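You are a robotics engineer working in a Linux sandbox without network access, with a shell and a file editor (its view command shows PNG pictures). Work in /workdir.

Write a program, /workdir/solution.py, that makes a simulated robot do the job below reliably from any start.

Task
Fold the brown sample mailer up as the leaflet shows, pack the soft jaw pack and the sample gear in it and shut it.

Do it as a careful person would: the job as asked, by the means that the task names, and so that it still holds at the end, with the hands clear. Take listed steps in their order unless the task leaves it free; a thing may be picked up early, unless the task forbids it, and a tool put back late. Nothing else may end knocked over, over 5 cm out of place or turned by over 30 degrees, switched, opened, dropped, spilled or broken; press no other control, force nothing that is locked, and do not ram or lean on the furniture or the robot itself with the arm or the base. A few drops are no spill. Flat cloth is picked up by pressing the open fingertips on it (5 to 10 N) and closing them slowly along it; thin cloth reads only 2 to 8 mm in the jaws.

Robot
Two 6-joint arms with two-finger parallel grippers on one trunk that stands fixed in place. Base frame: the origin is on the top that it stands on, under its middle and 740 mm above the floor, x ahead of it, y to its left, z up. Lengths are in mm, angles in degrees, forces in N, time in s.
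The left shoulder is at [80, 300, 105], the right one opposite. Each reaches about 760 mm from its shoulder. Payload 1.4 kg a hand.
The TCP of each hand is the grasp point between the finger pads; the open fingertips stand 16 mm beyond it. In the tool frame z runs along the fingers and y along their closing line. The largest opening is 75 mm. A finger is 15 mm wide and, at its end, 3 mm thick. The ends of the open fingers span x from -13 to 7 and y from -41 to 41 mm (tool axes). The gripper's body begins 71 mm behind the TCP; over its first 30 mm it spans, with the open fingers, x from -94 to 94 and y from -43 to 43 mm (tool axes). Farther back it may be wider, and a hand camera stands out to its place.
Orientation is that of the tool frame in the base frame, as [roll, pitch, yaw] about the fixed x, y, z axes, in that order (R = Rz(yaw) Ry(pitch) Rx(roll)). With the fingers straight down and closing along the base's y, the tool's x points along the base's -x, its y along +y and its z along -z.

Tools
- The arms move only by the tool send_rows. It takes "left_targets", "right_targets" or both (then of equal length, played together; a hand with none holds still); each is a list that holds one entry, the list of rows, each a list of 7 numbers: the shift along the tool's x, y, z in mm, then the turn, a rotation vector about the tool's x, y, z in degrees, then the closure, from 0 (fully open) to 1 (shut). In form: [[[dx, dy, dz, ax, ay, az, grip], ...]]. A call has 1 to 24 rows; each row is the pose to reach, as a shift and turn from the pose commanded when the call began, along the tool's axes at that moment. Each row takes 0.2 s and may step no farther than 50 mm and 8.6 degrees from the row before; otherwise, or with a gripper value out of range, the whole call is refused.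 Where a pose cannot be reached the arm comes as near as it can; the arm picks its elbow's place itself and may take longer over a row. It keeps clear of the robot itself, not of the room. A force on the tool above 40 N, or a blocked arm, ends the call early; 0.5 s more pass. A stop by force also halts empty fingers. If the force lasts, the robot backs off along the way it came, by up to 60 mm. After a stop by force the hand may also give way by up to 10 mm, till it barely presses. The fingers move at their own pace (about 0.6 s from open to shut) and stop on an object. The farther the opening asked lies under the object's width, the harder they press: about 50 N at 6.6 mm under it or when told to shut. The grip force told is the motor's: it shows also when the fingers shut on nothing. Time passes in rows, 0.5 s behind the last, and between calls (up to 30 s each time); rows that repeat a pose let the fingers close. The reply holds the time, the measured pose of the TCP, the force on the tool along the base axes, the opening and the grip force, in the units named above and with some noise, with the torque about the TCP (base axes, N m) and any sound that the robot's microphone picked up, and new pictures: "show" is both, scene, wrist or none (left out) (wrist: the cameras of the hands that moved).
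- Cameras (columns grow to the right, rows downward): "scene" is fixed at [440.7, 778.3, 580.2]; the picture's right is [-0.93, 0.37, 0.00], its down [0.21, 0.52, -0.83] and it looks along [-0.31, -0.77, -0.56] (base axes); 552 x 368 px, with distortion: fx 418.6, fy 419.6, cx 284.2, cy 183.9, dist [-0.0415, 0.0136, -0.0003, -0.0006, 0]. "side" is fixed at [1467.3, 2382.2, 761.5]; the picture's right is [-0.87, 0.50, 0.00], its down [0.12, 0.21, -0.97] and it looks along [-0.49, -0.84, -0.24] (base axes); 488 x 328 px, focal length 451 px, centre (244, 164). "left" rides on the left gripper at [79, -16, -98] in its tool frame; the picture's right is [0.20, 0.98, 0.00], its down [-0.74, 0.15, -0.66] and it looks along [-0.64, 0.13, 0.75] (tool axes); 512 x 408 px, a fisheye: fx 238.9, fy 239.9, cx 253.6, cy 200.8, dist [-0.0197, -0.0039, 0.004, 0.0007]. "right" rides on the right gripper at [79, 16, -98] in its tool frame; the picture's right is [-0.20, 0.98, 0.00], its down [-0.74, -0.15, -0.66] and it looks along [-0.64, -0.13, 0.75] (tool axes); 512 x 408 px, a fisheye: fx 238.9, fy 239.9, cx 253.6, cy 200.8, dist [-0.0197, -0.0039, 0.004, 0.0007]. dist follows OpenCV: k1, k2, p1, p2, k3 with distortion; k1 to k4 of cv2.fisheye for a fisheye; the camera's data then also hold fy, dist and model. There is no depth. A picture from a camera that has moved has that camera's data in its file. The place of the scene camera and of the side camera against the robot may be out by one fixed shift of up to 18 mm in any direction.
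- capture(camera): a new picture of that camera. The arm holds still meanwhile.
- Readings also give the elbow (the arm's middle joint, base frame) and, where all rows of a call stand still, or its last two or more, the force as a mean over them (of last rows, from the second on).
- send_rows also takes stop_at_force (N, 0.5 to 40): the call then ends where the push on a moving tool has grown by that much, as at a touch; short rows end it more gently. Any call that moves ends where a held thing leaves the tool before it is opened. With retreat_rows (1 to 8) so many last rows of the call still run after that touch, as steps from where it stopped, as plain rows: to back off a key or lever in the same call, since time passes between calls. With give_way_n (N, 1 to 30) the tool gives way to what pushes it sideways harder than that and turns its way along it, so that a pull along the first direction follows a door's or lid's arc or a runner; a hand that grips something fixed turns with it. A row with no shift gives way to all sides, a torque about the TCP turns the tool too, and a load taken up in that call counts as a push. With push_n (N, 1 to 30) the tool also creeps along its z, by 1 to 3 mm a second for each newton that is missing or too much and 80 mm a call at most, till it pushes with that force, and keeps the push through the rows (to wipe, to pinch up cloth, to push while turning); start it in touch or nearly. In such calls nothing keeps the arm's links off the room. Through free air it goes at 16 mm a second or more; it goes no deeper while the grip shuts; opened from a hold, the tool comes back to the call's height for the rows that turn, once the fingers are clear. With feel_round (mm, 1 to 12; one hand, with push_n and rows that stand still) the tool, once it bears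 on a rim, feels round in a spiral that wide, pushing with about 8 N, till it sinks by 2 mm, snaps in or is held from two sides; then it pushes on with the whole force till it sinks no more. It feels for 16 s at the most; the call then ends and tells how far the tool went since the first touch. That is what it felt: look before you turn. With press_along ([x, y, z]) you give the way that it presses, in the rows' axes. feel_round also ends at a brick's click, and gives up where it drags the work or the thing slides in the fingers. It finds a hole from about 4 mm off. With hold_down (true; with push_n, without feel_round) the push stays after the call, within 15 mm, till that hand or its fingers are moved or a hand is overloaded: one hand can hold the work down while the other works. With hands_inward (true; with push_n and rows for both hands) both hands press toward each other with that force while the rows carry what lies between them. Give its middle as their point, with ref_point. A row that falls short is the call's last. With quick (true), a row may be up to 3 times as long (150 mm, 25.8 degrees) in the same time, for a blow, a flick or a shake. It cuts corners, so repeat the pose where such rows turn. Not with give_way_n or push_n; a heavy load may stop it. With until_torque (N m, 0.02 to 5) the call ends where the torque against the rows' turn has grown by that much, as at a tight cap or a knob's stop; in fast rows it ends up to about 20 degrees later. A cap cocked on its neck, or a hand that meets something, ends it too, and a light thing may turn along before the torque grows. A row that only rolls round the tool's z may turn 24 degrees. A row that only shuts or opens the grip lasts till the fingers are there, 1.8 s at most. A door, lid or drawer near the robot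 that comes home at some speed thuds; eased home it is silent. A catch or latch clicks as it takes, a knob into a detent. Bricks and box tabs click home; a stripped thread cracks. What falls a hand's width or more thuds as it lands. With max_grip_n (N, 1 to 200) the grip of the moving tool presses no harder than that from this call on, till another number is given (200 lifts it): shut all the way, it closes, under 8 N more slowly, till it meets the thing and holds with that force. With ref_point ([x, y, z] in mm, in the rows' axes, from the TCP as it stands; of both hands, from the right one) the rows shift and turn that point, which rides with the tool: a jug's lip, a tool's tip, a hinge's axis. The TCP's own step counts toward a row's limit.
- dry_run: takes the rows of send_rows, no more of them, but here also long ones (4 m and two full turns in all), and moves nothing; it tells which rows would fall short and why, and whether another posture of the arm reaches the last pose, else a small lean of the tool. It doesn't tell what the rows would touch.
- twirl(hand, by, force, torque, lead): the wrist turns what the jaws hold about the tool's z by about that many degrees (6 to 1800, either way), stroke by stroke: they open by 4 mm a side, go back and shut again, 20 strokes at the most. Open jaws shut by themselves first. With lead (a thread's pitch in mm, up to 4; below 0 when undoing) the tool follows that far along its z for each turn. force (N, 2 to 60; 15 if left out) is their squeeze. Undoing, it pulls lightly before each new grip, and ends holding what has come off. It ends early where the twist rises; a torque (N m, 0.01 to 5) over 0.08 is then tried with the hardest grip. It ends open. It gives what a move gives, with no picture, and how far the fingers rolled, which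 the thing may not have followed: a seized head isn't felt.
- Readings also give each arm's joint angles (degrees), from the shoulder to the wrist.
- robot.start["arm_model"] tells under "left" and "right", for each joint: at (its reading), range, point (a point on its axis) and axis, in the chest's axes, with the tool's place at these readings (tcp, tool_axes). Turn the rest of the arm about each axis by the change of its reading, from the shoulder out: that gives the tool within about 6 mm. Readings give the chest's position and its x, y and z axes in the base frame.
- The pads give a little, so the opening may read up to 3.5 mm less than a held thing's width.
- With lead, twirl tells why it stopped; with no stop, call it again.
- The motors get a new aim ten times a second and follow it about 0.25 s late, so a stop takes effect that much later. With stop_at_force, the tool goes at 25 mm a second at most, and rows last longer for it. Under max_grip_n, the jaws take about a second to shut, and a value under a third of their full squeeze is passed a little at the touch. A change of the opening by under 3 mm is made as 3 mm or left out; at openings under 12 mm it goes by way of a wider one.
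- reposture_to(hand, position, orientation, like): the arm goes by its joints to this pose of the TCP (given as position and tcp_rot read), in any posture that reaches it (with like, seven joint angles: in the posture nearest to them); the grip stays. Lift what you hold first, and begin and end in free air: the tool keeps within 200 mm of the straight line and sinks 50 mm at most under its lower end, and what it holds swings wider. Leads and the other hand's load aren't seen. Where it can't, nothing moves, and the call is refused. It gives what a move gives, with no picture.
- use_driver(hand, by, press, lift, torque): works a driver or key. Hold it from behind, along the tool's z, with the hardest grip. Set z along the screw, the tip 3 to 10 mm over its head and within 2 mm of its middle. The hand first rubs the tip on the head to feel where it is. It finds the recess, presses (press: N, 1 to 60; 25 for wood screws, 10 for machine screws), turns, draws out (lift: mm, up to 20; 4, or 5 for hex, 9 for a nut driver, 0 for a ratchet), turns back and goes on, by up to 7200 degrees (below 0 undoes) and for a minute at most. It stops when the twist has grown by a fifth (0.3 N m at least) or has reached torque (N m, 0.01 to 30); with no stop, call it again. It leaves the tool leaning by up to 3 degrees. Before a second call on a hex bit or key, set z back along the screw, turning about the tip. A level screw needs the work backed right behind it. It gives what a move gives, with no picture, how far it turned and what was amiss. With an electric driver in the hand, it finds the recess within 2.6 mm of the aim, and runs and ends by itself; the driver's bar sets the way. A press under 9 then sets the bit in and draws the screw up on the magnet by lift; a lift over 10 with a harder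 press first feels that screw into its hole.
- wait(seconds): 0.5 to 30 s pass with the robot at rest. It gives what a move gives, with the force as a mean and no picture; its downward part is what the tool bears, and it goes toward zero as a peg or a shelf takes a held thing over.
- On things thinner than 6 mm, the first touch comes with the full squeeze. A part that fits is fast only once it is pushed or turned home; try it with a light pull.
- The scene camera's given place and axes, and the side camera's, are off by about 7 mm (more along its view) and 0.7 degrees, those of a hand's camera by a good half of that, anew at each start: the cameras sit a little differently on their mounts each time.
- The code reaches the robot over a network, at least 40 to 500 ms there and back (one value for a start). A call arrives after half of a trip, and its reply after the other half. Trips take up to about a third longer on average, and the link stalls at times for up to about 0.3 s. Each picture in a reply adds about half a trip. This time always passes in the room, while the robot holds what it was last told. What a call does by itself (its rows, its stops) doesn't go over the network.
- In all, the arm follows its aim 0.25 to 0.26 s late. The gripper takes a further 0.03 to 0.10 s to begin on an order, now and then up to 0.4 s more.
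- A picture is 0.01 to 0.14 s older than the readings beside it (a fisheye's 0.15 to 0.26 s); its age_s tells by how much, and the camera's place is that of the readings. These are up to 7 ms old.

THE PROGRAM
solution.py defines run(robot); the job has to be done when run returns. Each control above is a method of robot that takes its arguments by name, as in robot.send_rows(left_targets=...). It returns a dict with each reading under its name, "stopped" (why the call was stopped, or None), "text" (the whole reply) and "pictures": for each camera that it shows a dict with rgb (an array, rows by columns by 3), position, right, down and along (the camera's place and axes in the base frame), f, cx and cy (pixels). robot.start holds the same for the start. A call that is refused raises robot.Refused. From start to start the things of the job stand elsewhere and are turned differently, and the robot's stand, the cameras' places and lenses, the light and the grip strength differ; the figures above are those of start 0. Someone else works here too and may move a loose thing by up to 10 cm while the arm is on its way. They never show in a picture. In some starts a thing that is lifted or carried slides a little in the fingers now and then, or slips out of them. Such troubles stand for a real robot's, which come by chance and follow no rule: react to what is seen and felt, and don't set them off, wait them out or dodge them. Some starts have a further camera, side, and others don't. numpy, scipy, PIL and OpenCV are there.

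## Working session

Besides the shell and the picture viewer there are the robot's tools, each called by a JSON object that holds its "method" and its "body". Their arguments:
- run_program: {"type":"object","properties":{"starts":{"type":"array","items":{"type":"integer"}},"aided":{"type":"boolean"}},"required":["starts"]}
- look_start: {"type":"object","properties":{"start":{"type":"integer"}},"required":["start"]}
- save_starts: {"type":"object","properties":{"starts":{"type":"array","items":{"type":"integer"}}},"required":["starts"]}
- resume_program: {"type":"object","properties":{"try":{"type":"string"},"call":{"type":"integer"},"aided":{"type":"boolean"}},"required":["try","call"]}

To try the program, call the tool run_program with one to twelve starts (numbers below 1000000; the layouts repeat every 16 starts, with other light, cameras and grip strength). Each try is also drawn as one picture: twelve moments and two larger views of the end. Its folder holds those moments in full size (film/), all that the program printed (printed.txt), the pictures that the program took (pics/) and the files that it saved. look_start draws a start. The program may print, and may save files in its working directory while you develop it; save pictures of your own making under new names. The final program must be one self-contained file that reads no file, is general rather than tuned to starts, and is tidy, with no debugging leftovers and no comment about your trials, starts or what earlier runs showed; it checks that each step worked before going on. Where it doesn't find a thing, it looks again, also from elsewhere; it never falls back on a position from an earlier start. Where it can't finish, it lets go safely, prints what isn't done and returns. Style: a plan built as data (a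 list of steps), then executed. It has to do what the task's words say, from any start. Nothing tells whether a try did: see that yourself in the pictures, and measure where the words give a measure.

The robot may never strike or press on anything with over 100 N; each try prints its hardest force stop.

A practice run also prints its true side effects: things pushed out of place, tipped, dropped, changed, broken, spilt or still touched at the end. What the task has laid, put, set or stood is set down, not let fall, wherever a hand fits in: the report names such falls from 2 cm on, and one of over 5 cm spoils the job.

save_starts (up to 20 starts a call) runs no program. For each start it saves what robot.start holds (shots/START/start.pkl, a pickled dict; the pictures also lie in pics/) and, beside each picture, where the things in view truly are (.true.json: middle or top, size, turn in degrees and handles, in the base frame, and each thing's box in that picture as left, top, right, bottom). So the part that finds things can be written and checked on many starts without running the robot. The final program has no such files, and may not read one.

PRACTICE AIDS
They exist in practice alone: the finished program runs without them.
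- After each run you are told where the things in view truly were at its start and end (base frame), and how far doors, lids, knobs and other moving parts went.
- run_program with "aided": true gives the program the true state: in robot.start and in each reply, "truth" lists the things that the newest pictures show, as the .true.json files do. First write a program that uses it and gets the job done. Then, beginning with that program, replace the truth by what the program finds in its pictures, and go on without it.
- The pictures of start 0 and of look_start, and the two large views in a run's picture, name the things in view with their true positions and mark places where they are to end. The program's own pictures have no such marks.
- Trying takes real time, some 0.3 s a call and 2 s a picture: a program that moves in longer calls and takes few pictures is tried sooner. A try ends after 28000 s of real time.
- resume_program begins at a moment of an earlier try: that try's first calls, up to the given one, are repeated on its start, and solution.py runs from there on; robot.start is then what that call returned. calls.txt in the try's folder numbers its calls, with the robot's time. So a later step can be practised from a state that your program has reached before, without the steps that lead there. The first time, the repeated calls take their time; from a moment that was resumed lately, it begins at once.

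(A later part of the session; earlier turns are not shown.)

```bash
cd /workdir; ls; ls v2; wc -l v2/*.py solution.py
```

```text
__pycache__
impatient
pics
runs
shots
solution.py
src
src_v1
start0
tools
v2
belief.py
cam.py
dbg.py
kin.py
model.py
ops.py
ops2.py
p1.py
plan.py
rig.py
room.py
things.py
touch.py
track.py
   127 v2/belief.py
    56 v2/cam.py
    97 v2/dbg.py
   113 v2/kin.py
    93 v2/model.py
   459 v2/ops.py
   305 v2/ops2.py
    40 v2/p1.py
    86 v2/plan.py
   212 v2/rig.py
   101 v2/room.py
    52 v2/things.py
    21 v2/touch.py
   165 v2/track.py
  1911 solution.py
  3838 total
```

```bash
cd /workdir; cat tools/trace.py; python3 tools/trace.py 76_12 41 92
```

```text
"""trace.py RUN_START a b: where the fingertips were (mailer frame by belief) after each call"""
exec(open('/workdir/tools/c2.py').read())
L=pickle.load(open(rundir(sys.argv[1])[0]+'/log.pkl','rb')); a,b=map(int,sys.argv[2:4]); last={}; before={}
v=lambda a:",".join(f"{x:.0f}" for x in a)
for l in L:
    last.update(l['d'])
    if not a<=l['n']<=b: continue
    B=Belief(l['mounts']); B.x=l['x']; o=[]
    for s in SIDES:
        q=ik(s,reading(last,s)); T=inv(B.mailer())@B.tool(s,q)@TIP; A=inv(B.mailer())@B.tool(s,l['goal'][s])@TIP
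        if s in before and abs(before[s]-q).max()<0.3 and s not in l['pics']: continue
        before[s]=q
        o.append(f"{s[0]}({v(T[:3,3])}) e({v((T-A)[:3,3])}) w{last[s+'_gripper_width']:.0f} g{last[s+'_grasp_force']:.0f} F({v(np.array(last[s+'_contact_force'])@B.mailer()[:3,:3])})")
    f=l.get('fits'); M=l['fresh'].get('M')
    print(l['n'],l['name'][:4],*o,*([f"fit {x[1]:.2f}/{x[2]}" for x in f] if f else []),f"M({v(B.place())})" if l['pics'] else '',f"true({v([*M['centre'][:2],M['yaw']-90])})" if M else '',*[x[:150] for x in l['d']['text'].split('\n') if any(w in x for w in ('stopped','heard','out of reach'))])
41 send l(-56,252,120) e(-0,-1,0) w74 g0 F(-1,-1,-2) r(204,-285,118) e(-3,-0,-0) w75 g0 F(-1,0,0)  
42 send r(224,-351,125) e(-2,-1,0) w75 g0 F(-0,-0,-0)  
43 capt r(224,-351,125) e(-2,-1,0) w75 g0 F(-0,-0,-0) M(240,48,-26) true(242,49,-27)
44 send r(-75,-274,70) e(0,-3,-0) w75 g0 F(0,-0,1)  
45 capt r(-75,-274,70) e(0,-3,-0) w75 g0 F(0,-0,1) M(240,48,-26) true(242,49,-27)
46 send r(-76,-273,55) e(0,0,20) w75 g0 F(-0,2,1)   right hand out of reach, approached as far as the arm can: row 2 (row 2: the arm would meet the robot's body; short by 9.0 mm and 0.0 degrees)
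47 repo  
48 repo  
49 repo  
50 repo  
51 send r(208,-287,122) e(2,0,2) w75 g0 F(-0,0,-0)  
52 capt l(-56,252,120) e(-0,-0,-0) w74 g0 F(-0,0,1) M(240,48,-26) true(242,49,-27)
53 capt r(208,-287,122) e(2,0,2) w75 g0 F(-0,0,-0) fit 0.82/332 fit 0.75/334 M(240,48,-26) true(242,49,-27)
54 send r(226,-351,125) e(0,-2,-0) w75 g0 F(0,0,0)  
55 capt r(226,-351,125) e(0,-2,-0) w75 g0 F(0,0,0) M(240,48,-26) true(242,49,-27)
56 send r(-75,-275,69) e(-0,-3,-1) w75 g0 F(-0,0,0)  
57 capt r(-75,-275,69) e(-0,-3,-1) w75 g0 F(-0,0,0) M(240,48,-26) true(242,49,-27)
58 send r(-76,-273,55) e(0,0,20) w75 g0 F(1,0,1)   right hand out of reach, approached as far as the arm can: row 2 (row 2: the arm would meet the robot's body; short by 9.0 mm and 0.0 degrees)
59 repo  
60 repo  
61 repo  
62 repo  
63 send r(208,-287,122) e(2,-0,2) w75 g0 F(-1,-1,-1)  
64 capt l(-56,252,120) e(0,0,0) w74 g0 F(1,0,0) M(240,48,-26) true(242,49,-27)
65 capt r(208,-287,122) e(2,-0,2) w75 g0 F(-1,-1,-1) fit 0.83/315 fit 0.75/327 M(240,48,-26) true(242,49,-27)
66 send r(226,-351,126) e(1,-2,1) w75 g0 F(1,-1,0)  
67 capt r(226,-351,126) e(1,-2,1) w75 g0 F(1,-1,0) M(240,48,-26) true(242,49,-27)
68 send r(-77,-273,70) e(-0,-3,-0) w75 g0 F(-0,1,0)  
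69 capt r(-77,-273,70) e(-0,-3,-0) w75 g0 F(-0,1,0) M(240,48,-26) true(242,49,-27)
70 send r(-77,-273,60) e(1,-0,25) w75 g0 F(0,1,-0)   right hand out of reach, approached as far as the arm can: row 2 (row 2: the arm would meet the robot's body; short by 14.0 mm and 0.0 degrees)
71 repo  
72 repo  
73 repo  
74 repo  
75 send r(207,-287,123) e(2,0,3) w75 g0 F(-1,-0,0)  
76 capt l(-56,252,120) e(0,0,0) w74 g0 F(0,-0,-0) M(240,48,-26) true(242,49,-27)
77 capt r(207,-287,123) e(2,0,3) w75 g0 F(-1,-0,0) fit 0.84/334 fit 0.73/345 M(240,48,-26) true(242,49,-27)
78 send r(225,-351,125) e(-0,-1,0) w75 g0 F(-0,0,1)  
79 capt r(225,-351,125) e(-0,-1,0) w75 g0 F(-0,0,1) M(240,48,-26) true(242,49,-27)
80 send r(-77,-272,70) e(-1,-0,0) w75 g0 F(0,-0,-1)  
81 capt r(-77,-272,70) e(-1,-0,0) w75 g0 F(0,-0,-1) M(240,48,-26) true(242,49,-27)
82 send r(-77,-274,34) e(-1,-1,-1) w75 g0 F(-1,1,0)  
83 capt r(-77,-274,34) e(-1,-1,-1) w75 g0 F(-1,1,0) M(240,48,-26) true(242,49,-27)
84 send r(-78,-274,5) e(-1,-2,-1) w75 g0 F(-0,1,-0)  
85 send r(-78,-275,5) e(-1,-2,-1) w52 g22 F(-1,1,0)  
86 send r(-78,-270,12) e(-2,3,-1) w52 g22 F(0,0,-1)  
87 send r(-10,-289,12) e(-273,70,-1) w52 g21 F(-1,1,-1)   right hand out of reach, approached as far as the arm can: row 6 (row 6: the arm would meet the robot's body; short by 15.0 mm and 0.0 degrees)
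88 repo  
89 repo r(-10,-287,10) e(0,2,-2) w52 g22 F(-0,-0,-1)  
90 send r(-10,-284,7) e(0,3,-3) w52 g22 F(-2,-0,-1)  
91 send r(-10,-285,5) e(0,2,-2) w52 g22 F(1,1,4)  
92 send r(-10,-286,59) e(0,1,2) w64 g0 F(-0,0,-0)  
```

```bash
cd /workdir; cat v2/kin.py v2/cam.py v2/model.py v2/room.py
```

```text
"""Folds the brown sample mailer, packs the soft jaw pack and the sample gear in it, and shuts it.

Lengths are in mm, angles in degrees, forces in N. The mailer's frame lies in the middle of its base, with x towards the front wall.
The hands' cameras follow the card's edges, which also tells how far the arms are from where they read.
"""
import copy
import re
from collections import namedtuple

import cv2
import numpy as np
from numpy.linalg import inv, norm
from scipy.spatial import cKDTree
from scipy.spatial.transform import Rotation

# ---------------------------------------------------------------- Poses and the arms' kinematics

SIDES = ("left", "right")
OTHER = {"left": "right", "right": "left"}
SIGN = {"left": 1, "right": -1}
X, Y, Z = np.eye(3)
LO = np.array([-148, -88, 2, -88, 2, -118.0])
HI = np.array([173, 118, 175, 88, 178, 118.0])


def rot(axis, deg):
    K, a = np.cross(np.eye(3), axis), np.radians(deg)[..., None, None]
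    return np.eye(3) + np.sin(a) * K + (1 - np.cos(a)) * (K @ K)


def pose(R=np.eye(3), p=(0, 0, 0)):
    T = np.zeros(R.shape[:-2] + (4, 4))
    T[..., :3, :3], T[..., :3, 3], T[..., 3, 3] = R, p, 1
    return T


def place_at(x, y, yaw):
    return pose(rot(Z, yaw), (x, y, 0))


def moved(T, p):
    return np.asarray(p, float) @ T[:3, :3].T + T[:3, 3]


def nudge(T, x):
    """T shifted by x[:3] and turned by x[3:] in its own axes."""
    return T @ pose(Rotation.from_rotvec(np.radians(x[3:6])).as_matrix(), x[:3])


def difference(A, B):
    """The nudge that takes A to B."""
    D = inv(A) @ B
    return np.r_[D[:3, 3], np.degrees(Rotation.from_matrix(D[:3, :3]).as_rotvec())]


def between(A, B, t):
    return nudge(A, difference(A, B) * t)


def apart(A, B):
    """The distance and the angle between two poses."""
    return norm(difference(A, B).reshape(2, 3), axis=1)


def wrapped(deg):
    return (deg + 180) % 360 - 180


def links(side, q):
    """The frames of upper arm, forearm, wrist, the wrist's centre and tool; q may be a stack of joint angles."""
    g, q = SIGN[side], np.asarray(q).T
    frames = [pose(rot(Z, -g * q[0]), (60, 300 * g, 105)) @ pose(rot(Y, q[1]), (20, 0, 0))]
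    for step in (pose(rot(Y, q[2]), (0, 0, 264)), pose(rot(Y, q[3]), (-60, 0, 245)), pose(rot(X, g * (90 - q[4])), (0, 0, 74)),
                 pose(rot(Z, -g * q[5])) @ pose(p=(44, 0, 166.3))):
        frames.append(frames[-1] @ step)
    return frames


def fk(side, q):
    return links(side, q)[-1]


def ik(side, T):
    """The joint angles for a pose of the tool; NaN if it is too far away."""
    g = SIGN[side]
    W = moved(T, (-44, 0, -166.3)) - (60, 300 * g, 105)
    yaw = np.degrees(np.arctan2(W[1], W[0]))
    R = rot(Z, -yaw) @ T[:3, :3]
    pitch, swing = np.degrees(np.arctan2(R[0, 2], R[2, 2])) % 360, -np.degrees(np.arcsin(R[1, 2]))
    R = (rot(Y, pitch) @ rot(X, swing)).T @ R
    r, _, h = (np.hypot(W[0], W[1]) - 20, 0, W[2]) - rot(Y, pitch) @ (0, 0, 74)
    a, b = 264.0, np.hypot(245, 60)
    cosine = (r * r + h * h - a * a - b * b) / (2 * a * b)
    bend = np.arccos(cosine) if abs(cosine) <= 1 else np.nan
    shoulder = np.degrees(np.arctan2(r, h) - np.arctan2(b * np.sin(bend), a + b * np.cos(bend)))
    elbow = np.degrees(bend + np.arctan2(60, 245))
    return np.array([-g * yaw, shoulder, elbow, pitch - shoulder - elbow, 90 - g * swing, -g * np.degrees(np.arctan2(R[1, 0], R[0, 0]))])


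TIP = pose(p=(1.5, 0, 16))


def jacobian(side, q):
    """Shift (mm) and turn (rad) of the point between the fingertips per radian of each joint."""
    g, (*frames, tool) = SIGN[side], links(side, q)
    axes = [-g * Z, *(F[:3, 1] for F in frames[:3]), -g * frames[3][:3, 0], -g * frames[3][:3, 2]]
    points = [(60, 300 * g, 0), *(F[:3, 3] for F in frames), frames[3][:3, 3]]
    return np.c_[np.cross(axes, (tool @ TIP)[:3, 3] - np.array(points)), axes].T


def hand(p, yaw, ahead=0.0, aside=0.0):
    """Fingertips at p, the camera looking along yaw; the fingers lean ahead, then to their left."""
    return pose(rot(Z, yaw) @ rot(X, aside) @ rot(Y, 180 - ahead), p)
# ---------------------------------------------------------------- Cameras


class Cam:
    """A picture with its lens and its place (T: camera frame in the base frame)."""

    def __init__(self, pic):
        self.rgb = np.asarray(pic["rgb"])
        R = np.c_[pic["right"], pic["down"], pic["along"]]
        u, _, vt = np.linalg.svd(R)
        self.T = pose(u @ vt, pic["position"])
        self.f = np.array([pic["f"], pic.get("fy", pic["f"])], float)
        self.c = np.array([pic["cx"], pic["cy"]], float)
        self.k = np.zeros(5)
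        k = np.asarray(pic.get("dist", []), float)
        self.k[:len(k)] = k
        self.fisheye = pic.get("model") == "fisheye"
        self.h, self.w = self.rgb.shape[:2]

    def pixel(self, P):
        """Pixels of points given in the camera's frame."""
        k = self.k
        if self.fisheye:
            r = np.maximum(np.hypot(P[..., 0], P[..., 1]), 1e-9)
            t = np.arctan2(r, P[..., 2])
            t2 = np.minimum(t * t, 2.5)
            xy = P[..., :2] * (t * (1 + t2 * (k[0] + t2 * (k[1] + t2 * (k[2] + t2 * k[3])))) / r)[..., None]
        else:
            z = np.maximum(P[..., 2], 1e-3)
            x, y = P[..., 0] / z, P[..., 1] / z
            r2 = np.minimum(x * x + y * y, 2.0)
            g = 1 + r2 * (k[0] + r2 * (k[1] + r2 * k[4]))
            xy = np.stack([x * g + 2 * k[2] * x * y + k[3] * (r2 + 2 * x * x), y * g + k[2] * (r2 + 2 * y * y) + 2 * k[3] * x * y], -1)
        return xy * self.f + self.c

    def project(self, P, T=None):
        T = self.T if T is None else T
        return self.pixel((np.asarray(P, float) - T[:3, 3]) @ T[:3, :3])

    def ray(self, uv):
        """Unit rays in the camera's frame."""
        want = (np.asarray(uv, float) - self.c) / self.f
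        xy = want.copy()
        for _ in range(8):
            if self.fisheye:
                t = np.maximum(norm(xy, axis=-1, keepdims=True), 1e-9)
                P = np.concatenate([xy * np.sin(t) / t, np.cos(t)], -1)
            else:
                P = np.concatenate([xy, np.ones_like(xy[..., :1])], -1)
            xy = xy + want - (self.pixel(P) - self.c) / self.f
        return P / norm(P, axis=-1, keepdims=True)

    def on_level(self, uv, z, T=None):
        T = self.T if T is None else T
        d = self.ray(uv) @ T[:3, :3].T
        return T[:3, 3] + d * ((z - T[2, 3]) / d[..., 2:])
# ---------------------------------------------------------------- The mailer

CARD = 3.0


def build_panels():
    """name: (parent, a point of the crease, the way out from it, outline on the flat blank)."""
    def whole(half):
        return half + [(x, -y) for x, y in reversed(half)]

    panels = {
        "base": (None, (0, 0), (1, 0), [(57, -98.3), (57, 98.3), (-57, 98.3), (-57, -98.3)]),
        "front": ("base", (57, 0), (1, 0), whole([(57, 95), (118, 95)])),
        "back": ("base", (-57, 0), (-1, 0), whole([(-57, 95), (-118.5, 95)])),
        "lid": ("back", (-118.5, 0), (-1, 0), whole([(-118.5, 87), (-228, 87)])),
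        "tuck": ("lid", (-228, 0), (-1, 0), whole([(-228, 82.7), (-261.7, 82.5), (-271.5, 79.8), (-280.2, 70.9), (-283, 61)])),
    }
    ear = [(60.4, 95), (60.8, 145.8), (62, 147.7), (99.9, 147.7), (114.1, 122.7), (115.8, 95)]
    wing = [(-120.9, 87), (-123.6, 101), (-133.6, 115.1), (-150.9, 129.4), (-167.1, 139.2), (-203.1, 139.2), (-221.8, 87)]
    for side, s in SIGN.items():
        def put(name, parent, y, outline):
            panels[f"{side} {name}"] = (parent, (0, s * y), (0, s), [(a, s * b) for a, b in outline])

        put("outer", "base", 98.3, [(57.6, 98.3), (58, 159.5), (-58, 159.5), (-57.6, 98.3)])
        put("top", f"{side} outer", 159.5, [(54, 159.5), (54, 166.3), (-54, 166.3), (-54, 159.5)])
        put("inner", f"{side} top", 166.3, [(54, 166.3), (51.1, 225.7), (-51.1, 225.7), (-54, 166.3)])
        put("front ear", "front", 95, ear)
        put("back ear", "back", 95, [(-a, b) for a, b in ear])
        put("wing", "lid", 87, wing)
    return {k: (p, np.array([*h, CARD / 2]), np.array([*u, 0.0]), np.array(o, float)) for k, (p, h, u, o) in panels.items()}


PANELS = build_panels()
NAMES = list(PANELS)


def borne_by(name):
    """The numbers of a panel and of all that hang on it."""
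    return [NAMES.index(name)] + [i for n in NAMES if PANELS[n][0] == name for i in borne_by(n)]


def folded(angles):
    """For each panel, what takes its points on the flat blank to their place in the mailer's frame."""
    out = {}
    for name, (parent, hinge, way, _) in PANELS.items():
        if parent is None:
            out[name] = np.eye(4)
        elif not angles.get(name):
            out[name] = out[parent]
        else:
            R = rot(np.cross(way, Z), angles[name])
            out[name] = out[parent] @ pose(R, hinge - R @ hinge)
    return out


def depth_inside(outline, xy):
    """How far points lie inside a convex outline (below 0 outside)."""
    d = np.roll(outline, -1, 0) - outline
    n = np.c_[-d[:, 1], d[:, 0]] / norm(d, axis=1)[:, None]
    n *= np.sign(((outline.mean(0) - outline) * n).sum(1))[:, None]
    return (xy @ n.T - (outline * n).sum(1)).min(-1)


def build_edges(step=4.0):
    """Points along the blank's edges and creases: their panel, the panel that the crease folds (0 for none), place, outward normal."""
    rows = []

    def add(panel, fold, a, b, inner):
        length = norm(b - a)
        n = np.array([b[1] - a[1], a[0] - b[0]]) / length
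        n *= np.sign((a - inner) @ n)
        for t in np.arange(2.5, length - 2, step * (2 if fold else 1)):
            rows.append((panel, fold, *(a + (b - a) * t / length), *n))

    for i, (parent, _, _, outline) in list(enumerate(PANELS.values()))[1:]:
        for a, b in zip(outline, outline[1:]):
            add(i, 0, a, b, outline.mean(0))
        add(i, i, outline[-1], outline[0], outline.mean(0))
        add(NAMES.index(parent), i, outline[0], outline[-1], PANELS[parent][3].mean(0))
    for corner in ((1, 1), (1, -1), (-1, 1), (-1, -1)):
        slot = np.array([(18, 89.6), (18, 94.3), (42, 94.3), (42, 89.6), (18, 89.6)]) * corner
        for a, b in zip(slot, slot[1:]):
            add(0, 0, a, b, a + b - slot[:4].mean(0))
    rows = np.array(rows)
    panel, fold, xy, normal = rows[:, 0].astype(int), rows[:, 1].astype(int), rows[:, 2:4], rows[:, 4:]
    joined = np.any([depth_inside(p[3], xy + 0.8 * normal) > 0 for p in PANELS.values()], 0) & (panel > 0)
    notch = (xy[:, 0] > 110) & (abs(xy[:, 1]) < 12)
    tab = (abs(xy[:, 1]) > 225) & (abs(abs(xy[:, 0]) - 30) < 12)
    keep = (fold > 0) | ~(joined | notch | tab)
    return panel[keep], fold[keep], np.c_[xy, 0 * fold][keep], np.c_[normal, 0 * fold][keep]


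EDGE_PANEL, EDGE_FOLD, EDGE_PLACE, EDGE_NORMAL = build_edges()
# ---------------------------------------------------------------- Room to move


class Trouble(Exception):
    """A step has gone wrong; it may be tried again."""


class OutOfReach(Trouble):
    """An arm cannot get to where a step needs it."""


def rod(a, b, radius):
    """Balls (x, y, z, radius) that stand for a rod."""
    count = int(norm(np.subtract(b, a)) / max(1.4 * radius, 9)) + 2
    return np.c_[np.linspace(a, b, count), np.full(count, radius)]


# Sections of a finger: z, how far its sloping edge stands out, half its thickness.
FINGER_SECTIONS = [(15, 5, 1.5), (4, 14, 2.5), (-7, 23, 4), (-20, 35, 6), (-35, 55, 9), (-51, 92, 11)]
FINGER_CORNERS = np.array([(x, y, z) for z, back, r in FINGER_SECTIONS for x in (-back, 7) for y in (0, 2 * r)])
FINGER_BALLS = np.vstack([rod((r - back, r, z), (7 - r, r, z), r) for z, back, r in FINGER_SECTIONS])
HAND_BALLS = np.vstack([rod((-81, y, -74), (-6, y, -74), 14) for y in (-32, 0, 32)] + [rod((10, 0, -118), (60, 0, -110), 12), rod((84, -16, -108), (84, 16, -108), 17)])
LINK_BALLS = [(4, rod((-44, 0, -105), (-44, 0, -190), 31)), (2, rod((-30, 0, 74), (-80, 0, 74), 36)), (2, rod((0, -12, 0), (0, 12, 0), 36)),
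              (1, rod((-60, 0, 40), (-60, 0, 245), 30)), (0, rod((0, 0, 0), (0, 0, 264), 36))]
FIXED_BALLS = np.vstack([rod((0, 0, 25), (0, 0, 50), 47), rod((0, 0, 90), (0, 0, 520), 22)] + [[(60, y, 20, 48), (60, y, 105, 68)] for y in (300, -300)]
                        + [rod((x, 214 * g, 0), (x, 386 * g, 0), 17) for x in (40, 81) for g in (1, -1)])


def arm_balls(side, q, width):
    """For a stack of joint angles: the balls of fingers, hand, wrist (three parts), forearm and upper arm."""
    frames = links(side, q)
    finger = FINGER_BALLS + np.multiply.outer(width * np.ones(len(q)), (0, 0.5, 0, 0))[:, None]
    parts = [(4, np.concatenate([finger, finger * (1, -1, 1, 1)], 1)), (4, HAND_BALLS)] + LINK_BALLS
    out = []
    for link, balls in parts:
        balls = balls + np.zeros((len(q), 1, 1))
        balls[..., :3] = balls[..., :3] @ frames[link][:, :3, :3].transpose(0, 2, 1) + frames[link][:, None, :3, 3]
        out.append(balls)
    return out


def ball_gaps(a, b):
    """How far each of the balls a is from the nearest of the balls b."""
    square = (a[..., :3] ** 2).sum(-1)[..., None] + (b[..., :3] ** 2).sum(-1)[..., None, :] - 2 * a[..., :3] @ b[..., :3].swapaxes(-1, -2)
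    return (np.sqrt(abs(square)) - b[..., None, :, 3]).min(-1) - a[..., 3]


class Room:
    """What one arm has to keep clear of: the table with the things at its sides, the robot, these balls and the standing card."""

    def __init__(self, side, balls, mailer=np.eye(4), angles=()):
        self.side, self.balls = side, np.vstack([FIXED_BALLS, *balls])
        self.panels = [(inv(mailer @ F), PANELS[name][3]) for name, F in folded(dict(angles)).items() if abs(F - np.eye(4)).max() > 3]

    def gaps(self, q, width):
        """The gap round each ball of the arm, the fingers' first, for a stack of joint angles."""
        *parts, upper = arm_balls(self.side, q, width)
        balls = np.concatenate(parts, 1)
        P = balls[..., :3]
        gap = np.minimum(P[..., 2] - np.where(abs(P[..., 1]) > 350, 40, CARD), np.where(abs(P[..., 1]) < 300, P[..., 0] + 50, 999))
        for frame, outline in self.panels:
            p = moved(frame, P)
            gap = np.minimum(gap, np.hypot(p[..., 2] - CARD / 2, np.minimum(depth_inside(outline, p[..., :2]), 0)) - CARD / 2)
        gap = np.minimum(gap - balls[..., 3], ball_gaps(balls, self.balls))
        own = ball_gaps(np.concatenate(parts[:2], 1), np.concatenate([parts[-1], upper], 1))
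        gap[:, :own.shape[1]] = np.minimum(gap[:, :own.shape[1]], own + 10)
        return gap

    def ease(self, q, width):
        """How far these joint angles keep from the joints' limits, the fingers from the robot, and the rest of the arm from all in the room."""
        if np.isnan(q).any():
            return -999
        limits = np.minimum(q - LO - (0, 50, 20, 0, 15, 0), HI - q - (0, 0, 20, 0, 15, 0)).min()
        fingers = ball_gaps(arm_balls(self.side, q, width)[0], self.balls).min() - 14
        return min(limits, fingers, self.gaps(q, width)[:, 2 * len(FINGER_BALLS):].min())

    def route(self, qa, qb, widths):
        """Joint angles and openings along a clear way from qa to qb: straight, or bent at three knots by a random search."""
        times, rng = np.array([0, 0.2, 0.5, 0.8, 1]), np.random.default_rng(0)
        straight = qa + np.outer(times, qb - qa)

        def rate(knots):
            lengths = norm(np.diff(knots, axis=0) * (6, 6, 6, 4, 3.5, 2), axis=1) + 1
            t = np.interp(np.linspace(0, lengths.sum(), int(lengths.sum() / 14) + 3), np.r_[0, lengths.cumsum()], times)
            q, width = np.array([np.interp(t, times, joint) for joint in knots.T]).T, np.interp(t, (0, 1), widths)
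            gap = self.gaps(q, width)
            least = gap.min(1)
            wanted = np.minimum(18, np.minimum(least[0] + 0.1 * np.arange(len(t)) ** 2, least[-1] + 0.1 * np.arange(len(t))[::-1] ** 2))
            return (np.maximum(24 - gap, 0) ** 3).sum() / 400 + lengths.sum(), (least - wanted).min(), q, width

        best, centre = rate(straight), straight
        for turn in range(30):
            if best[1] > -1 - turn / 3:
                return best[2:]
            spread = 16 * 0.85 ** (turn % 10)
            tries = centre + np.pad(spread * (rng.normal(size=(16, 1, 6)) + rng.normal(size=(16, 3, 6))) * 0.7, ((0, 0), (1, 1), (0, 0)))
            tries[:, 1:-1] = np.clip(tries[:, 1:-1], LO + 7, HI - 7)
            rated = sorted(((rate(knots), knots) for knots in [centre, *tries]), key=lambda pair: pair[0][0])
            centre = np.average([knots for _, knots in rated[:3]], 0, (4, 2, 1))
            best = max([best, rated[0][0]], key=lambda result: result[1])
        raise OutOfReach(f"no clear way for the {self.side} hand")
```

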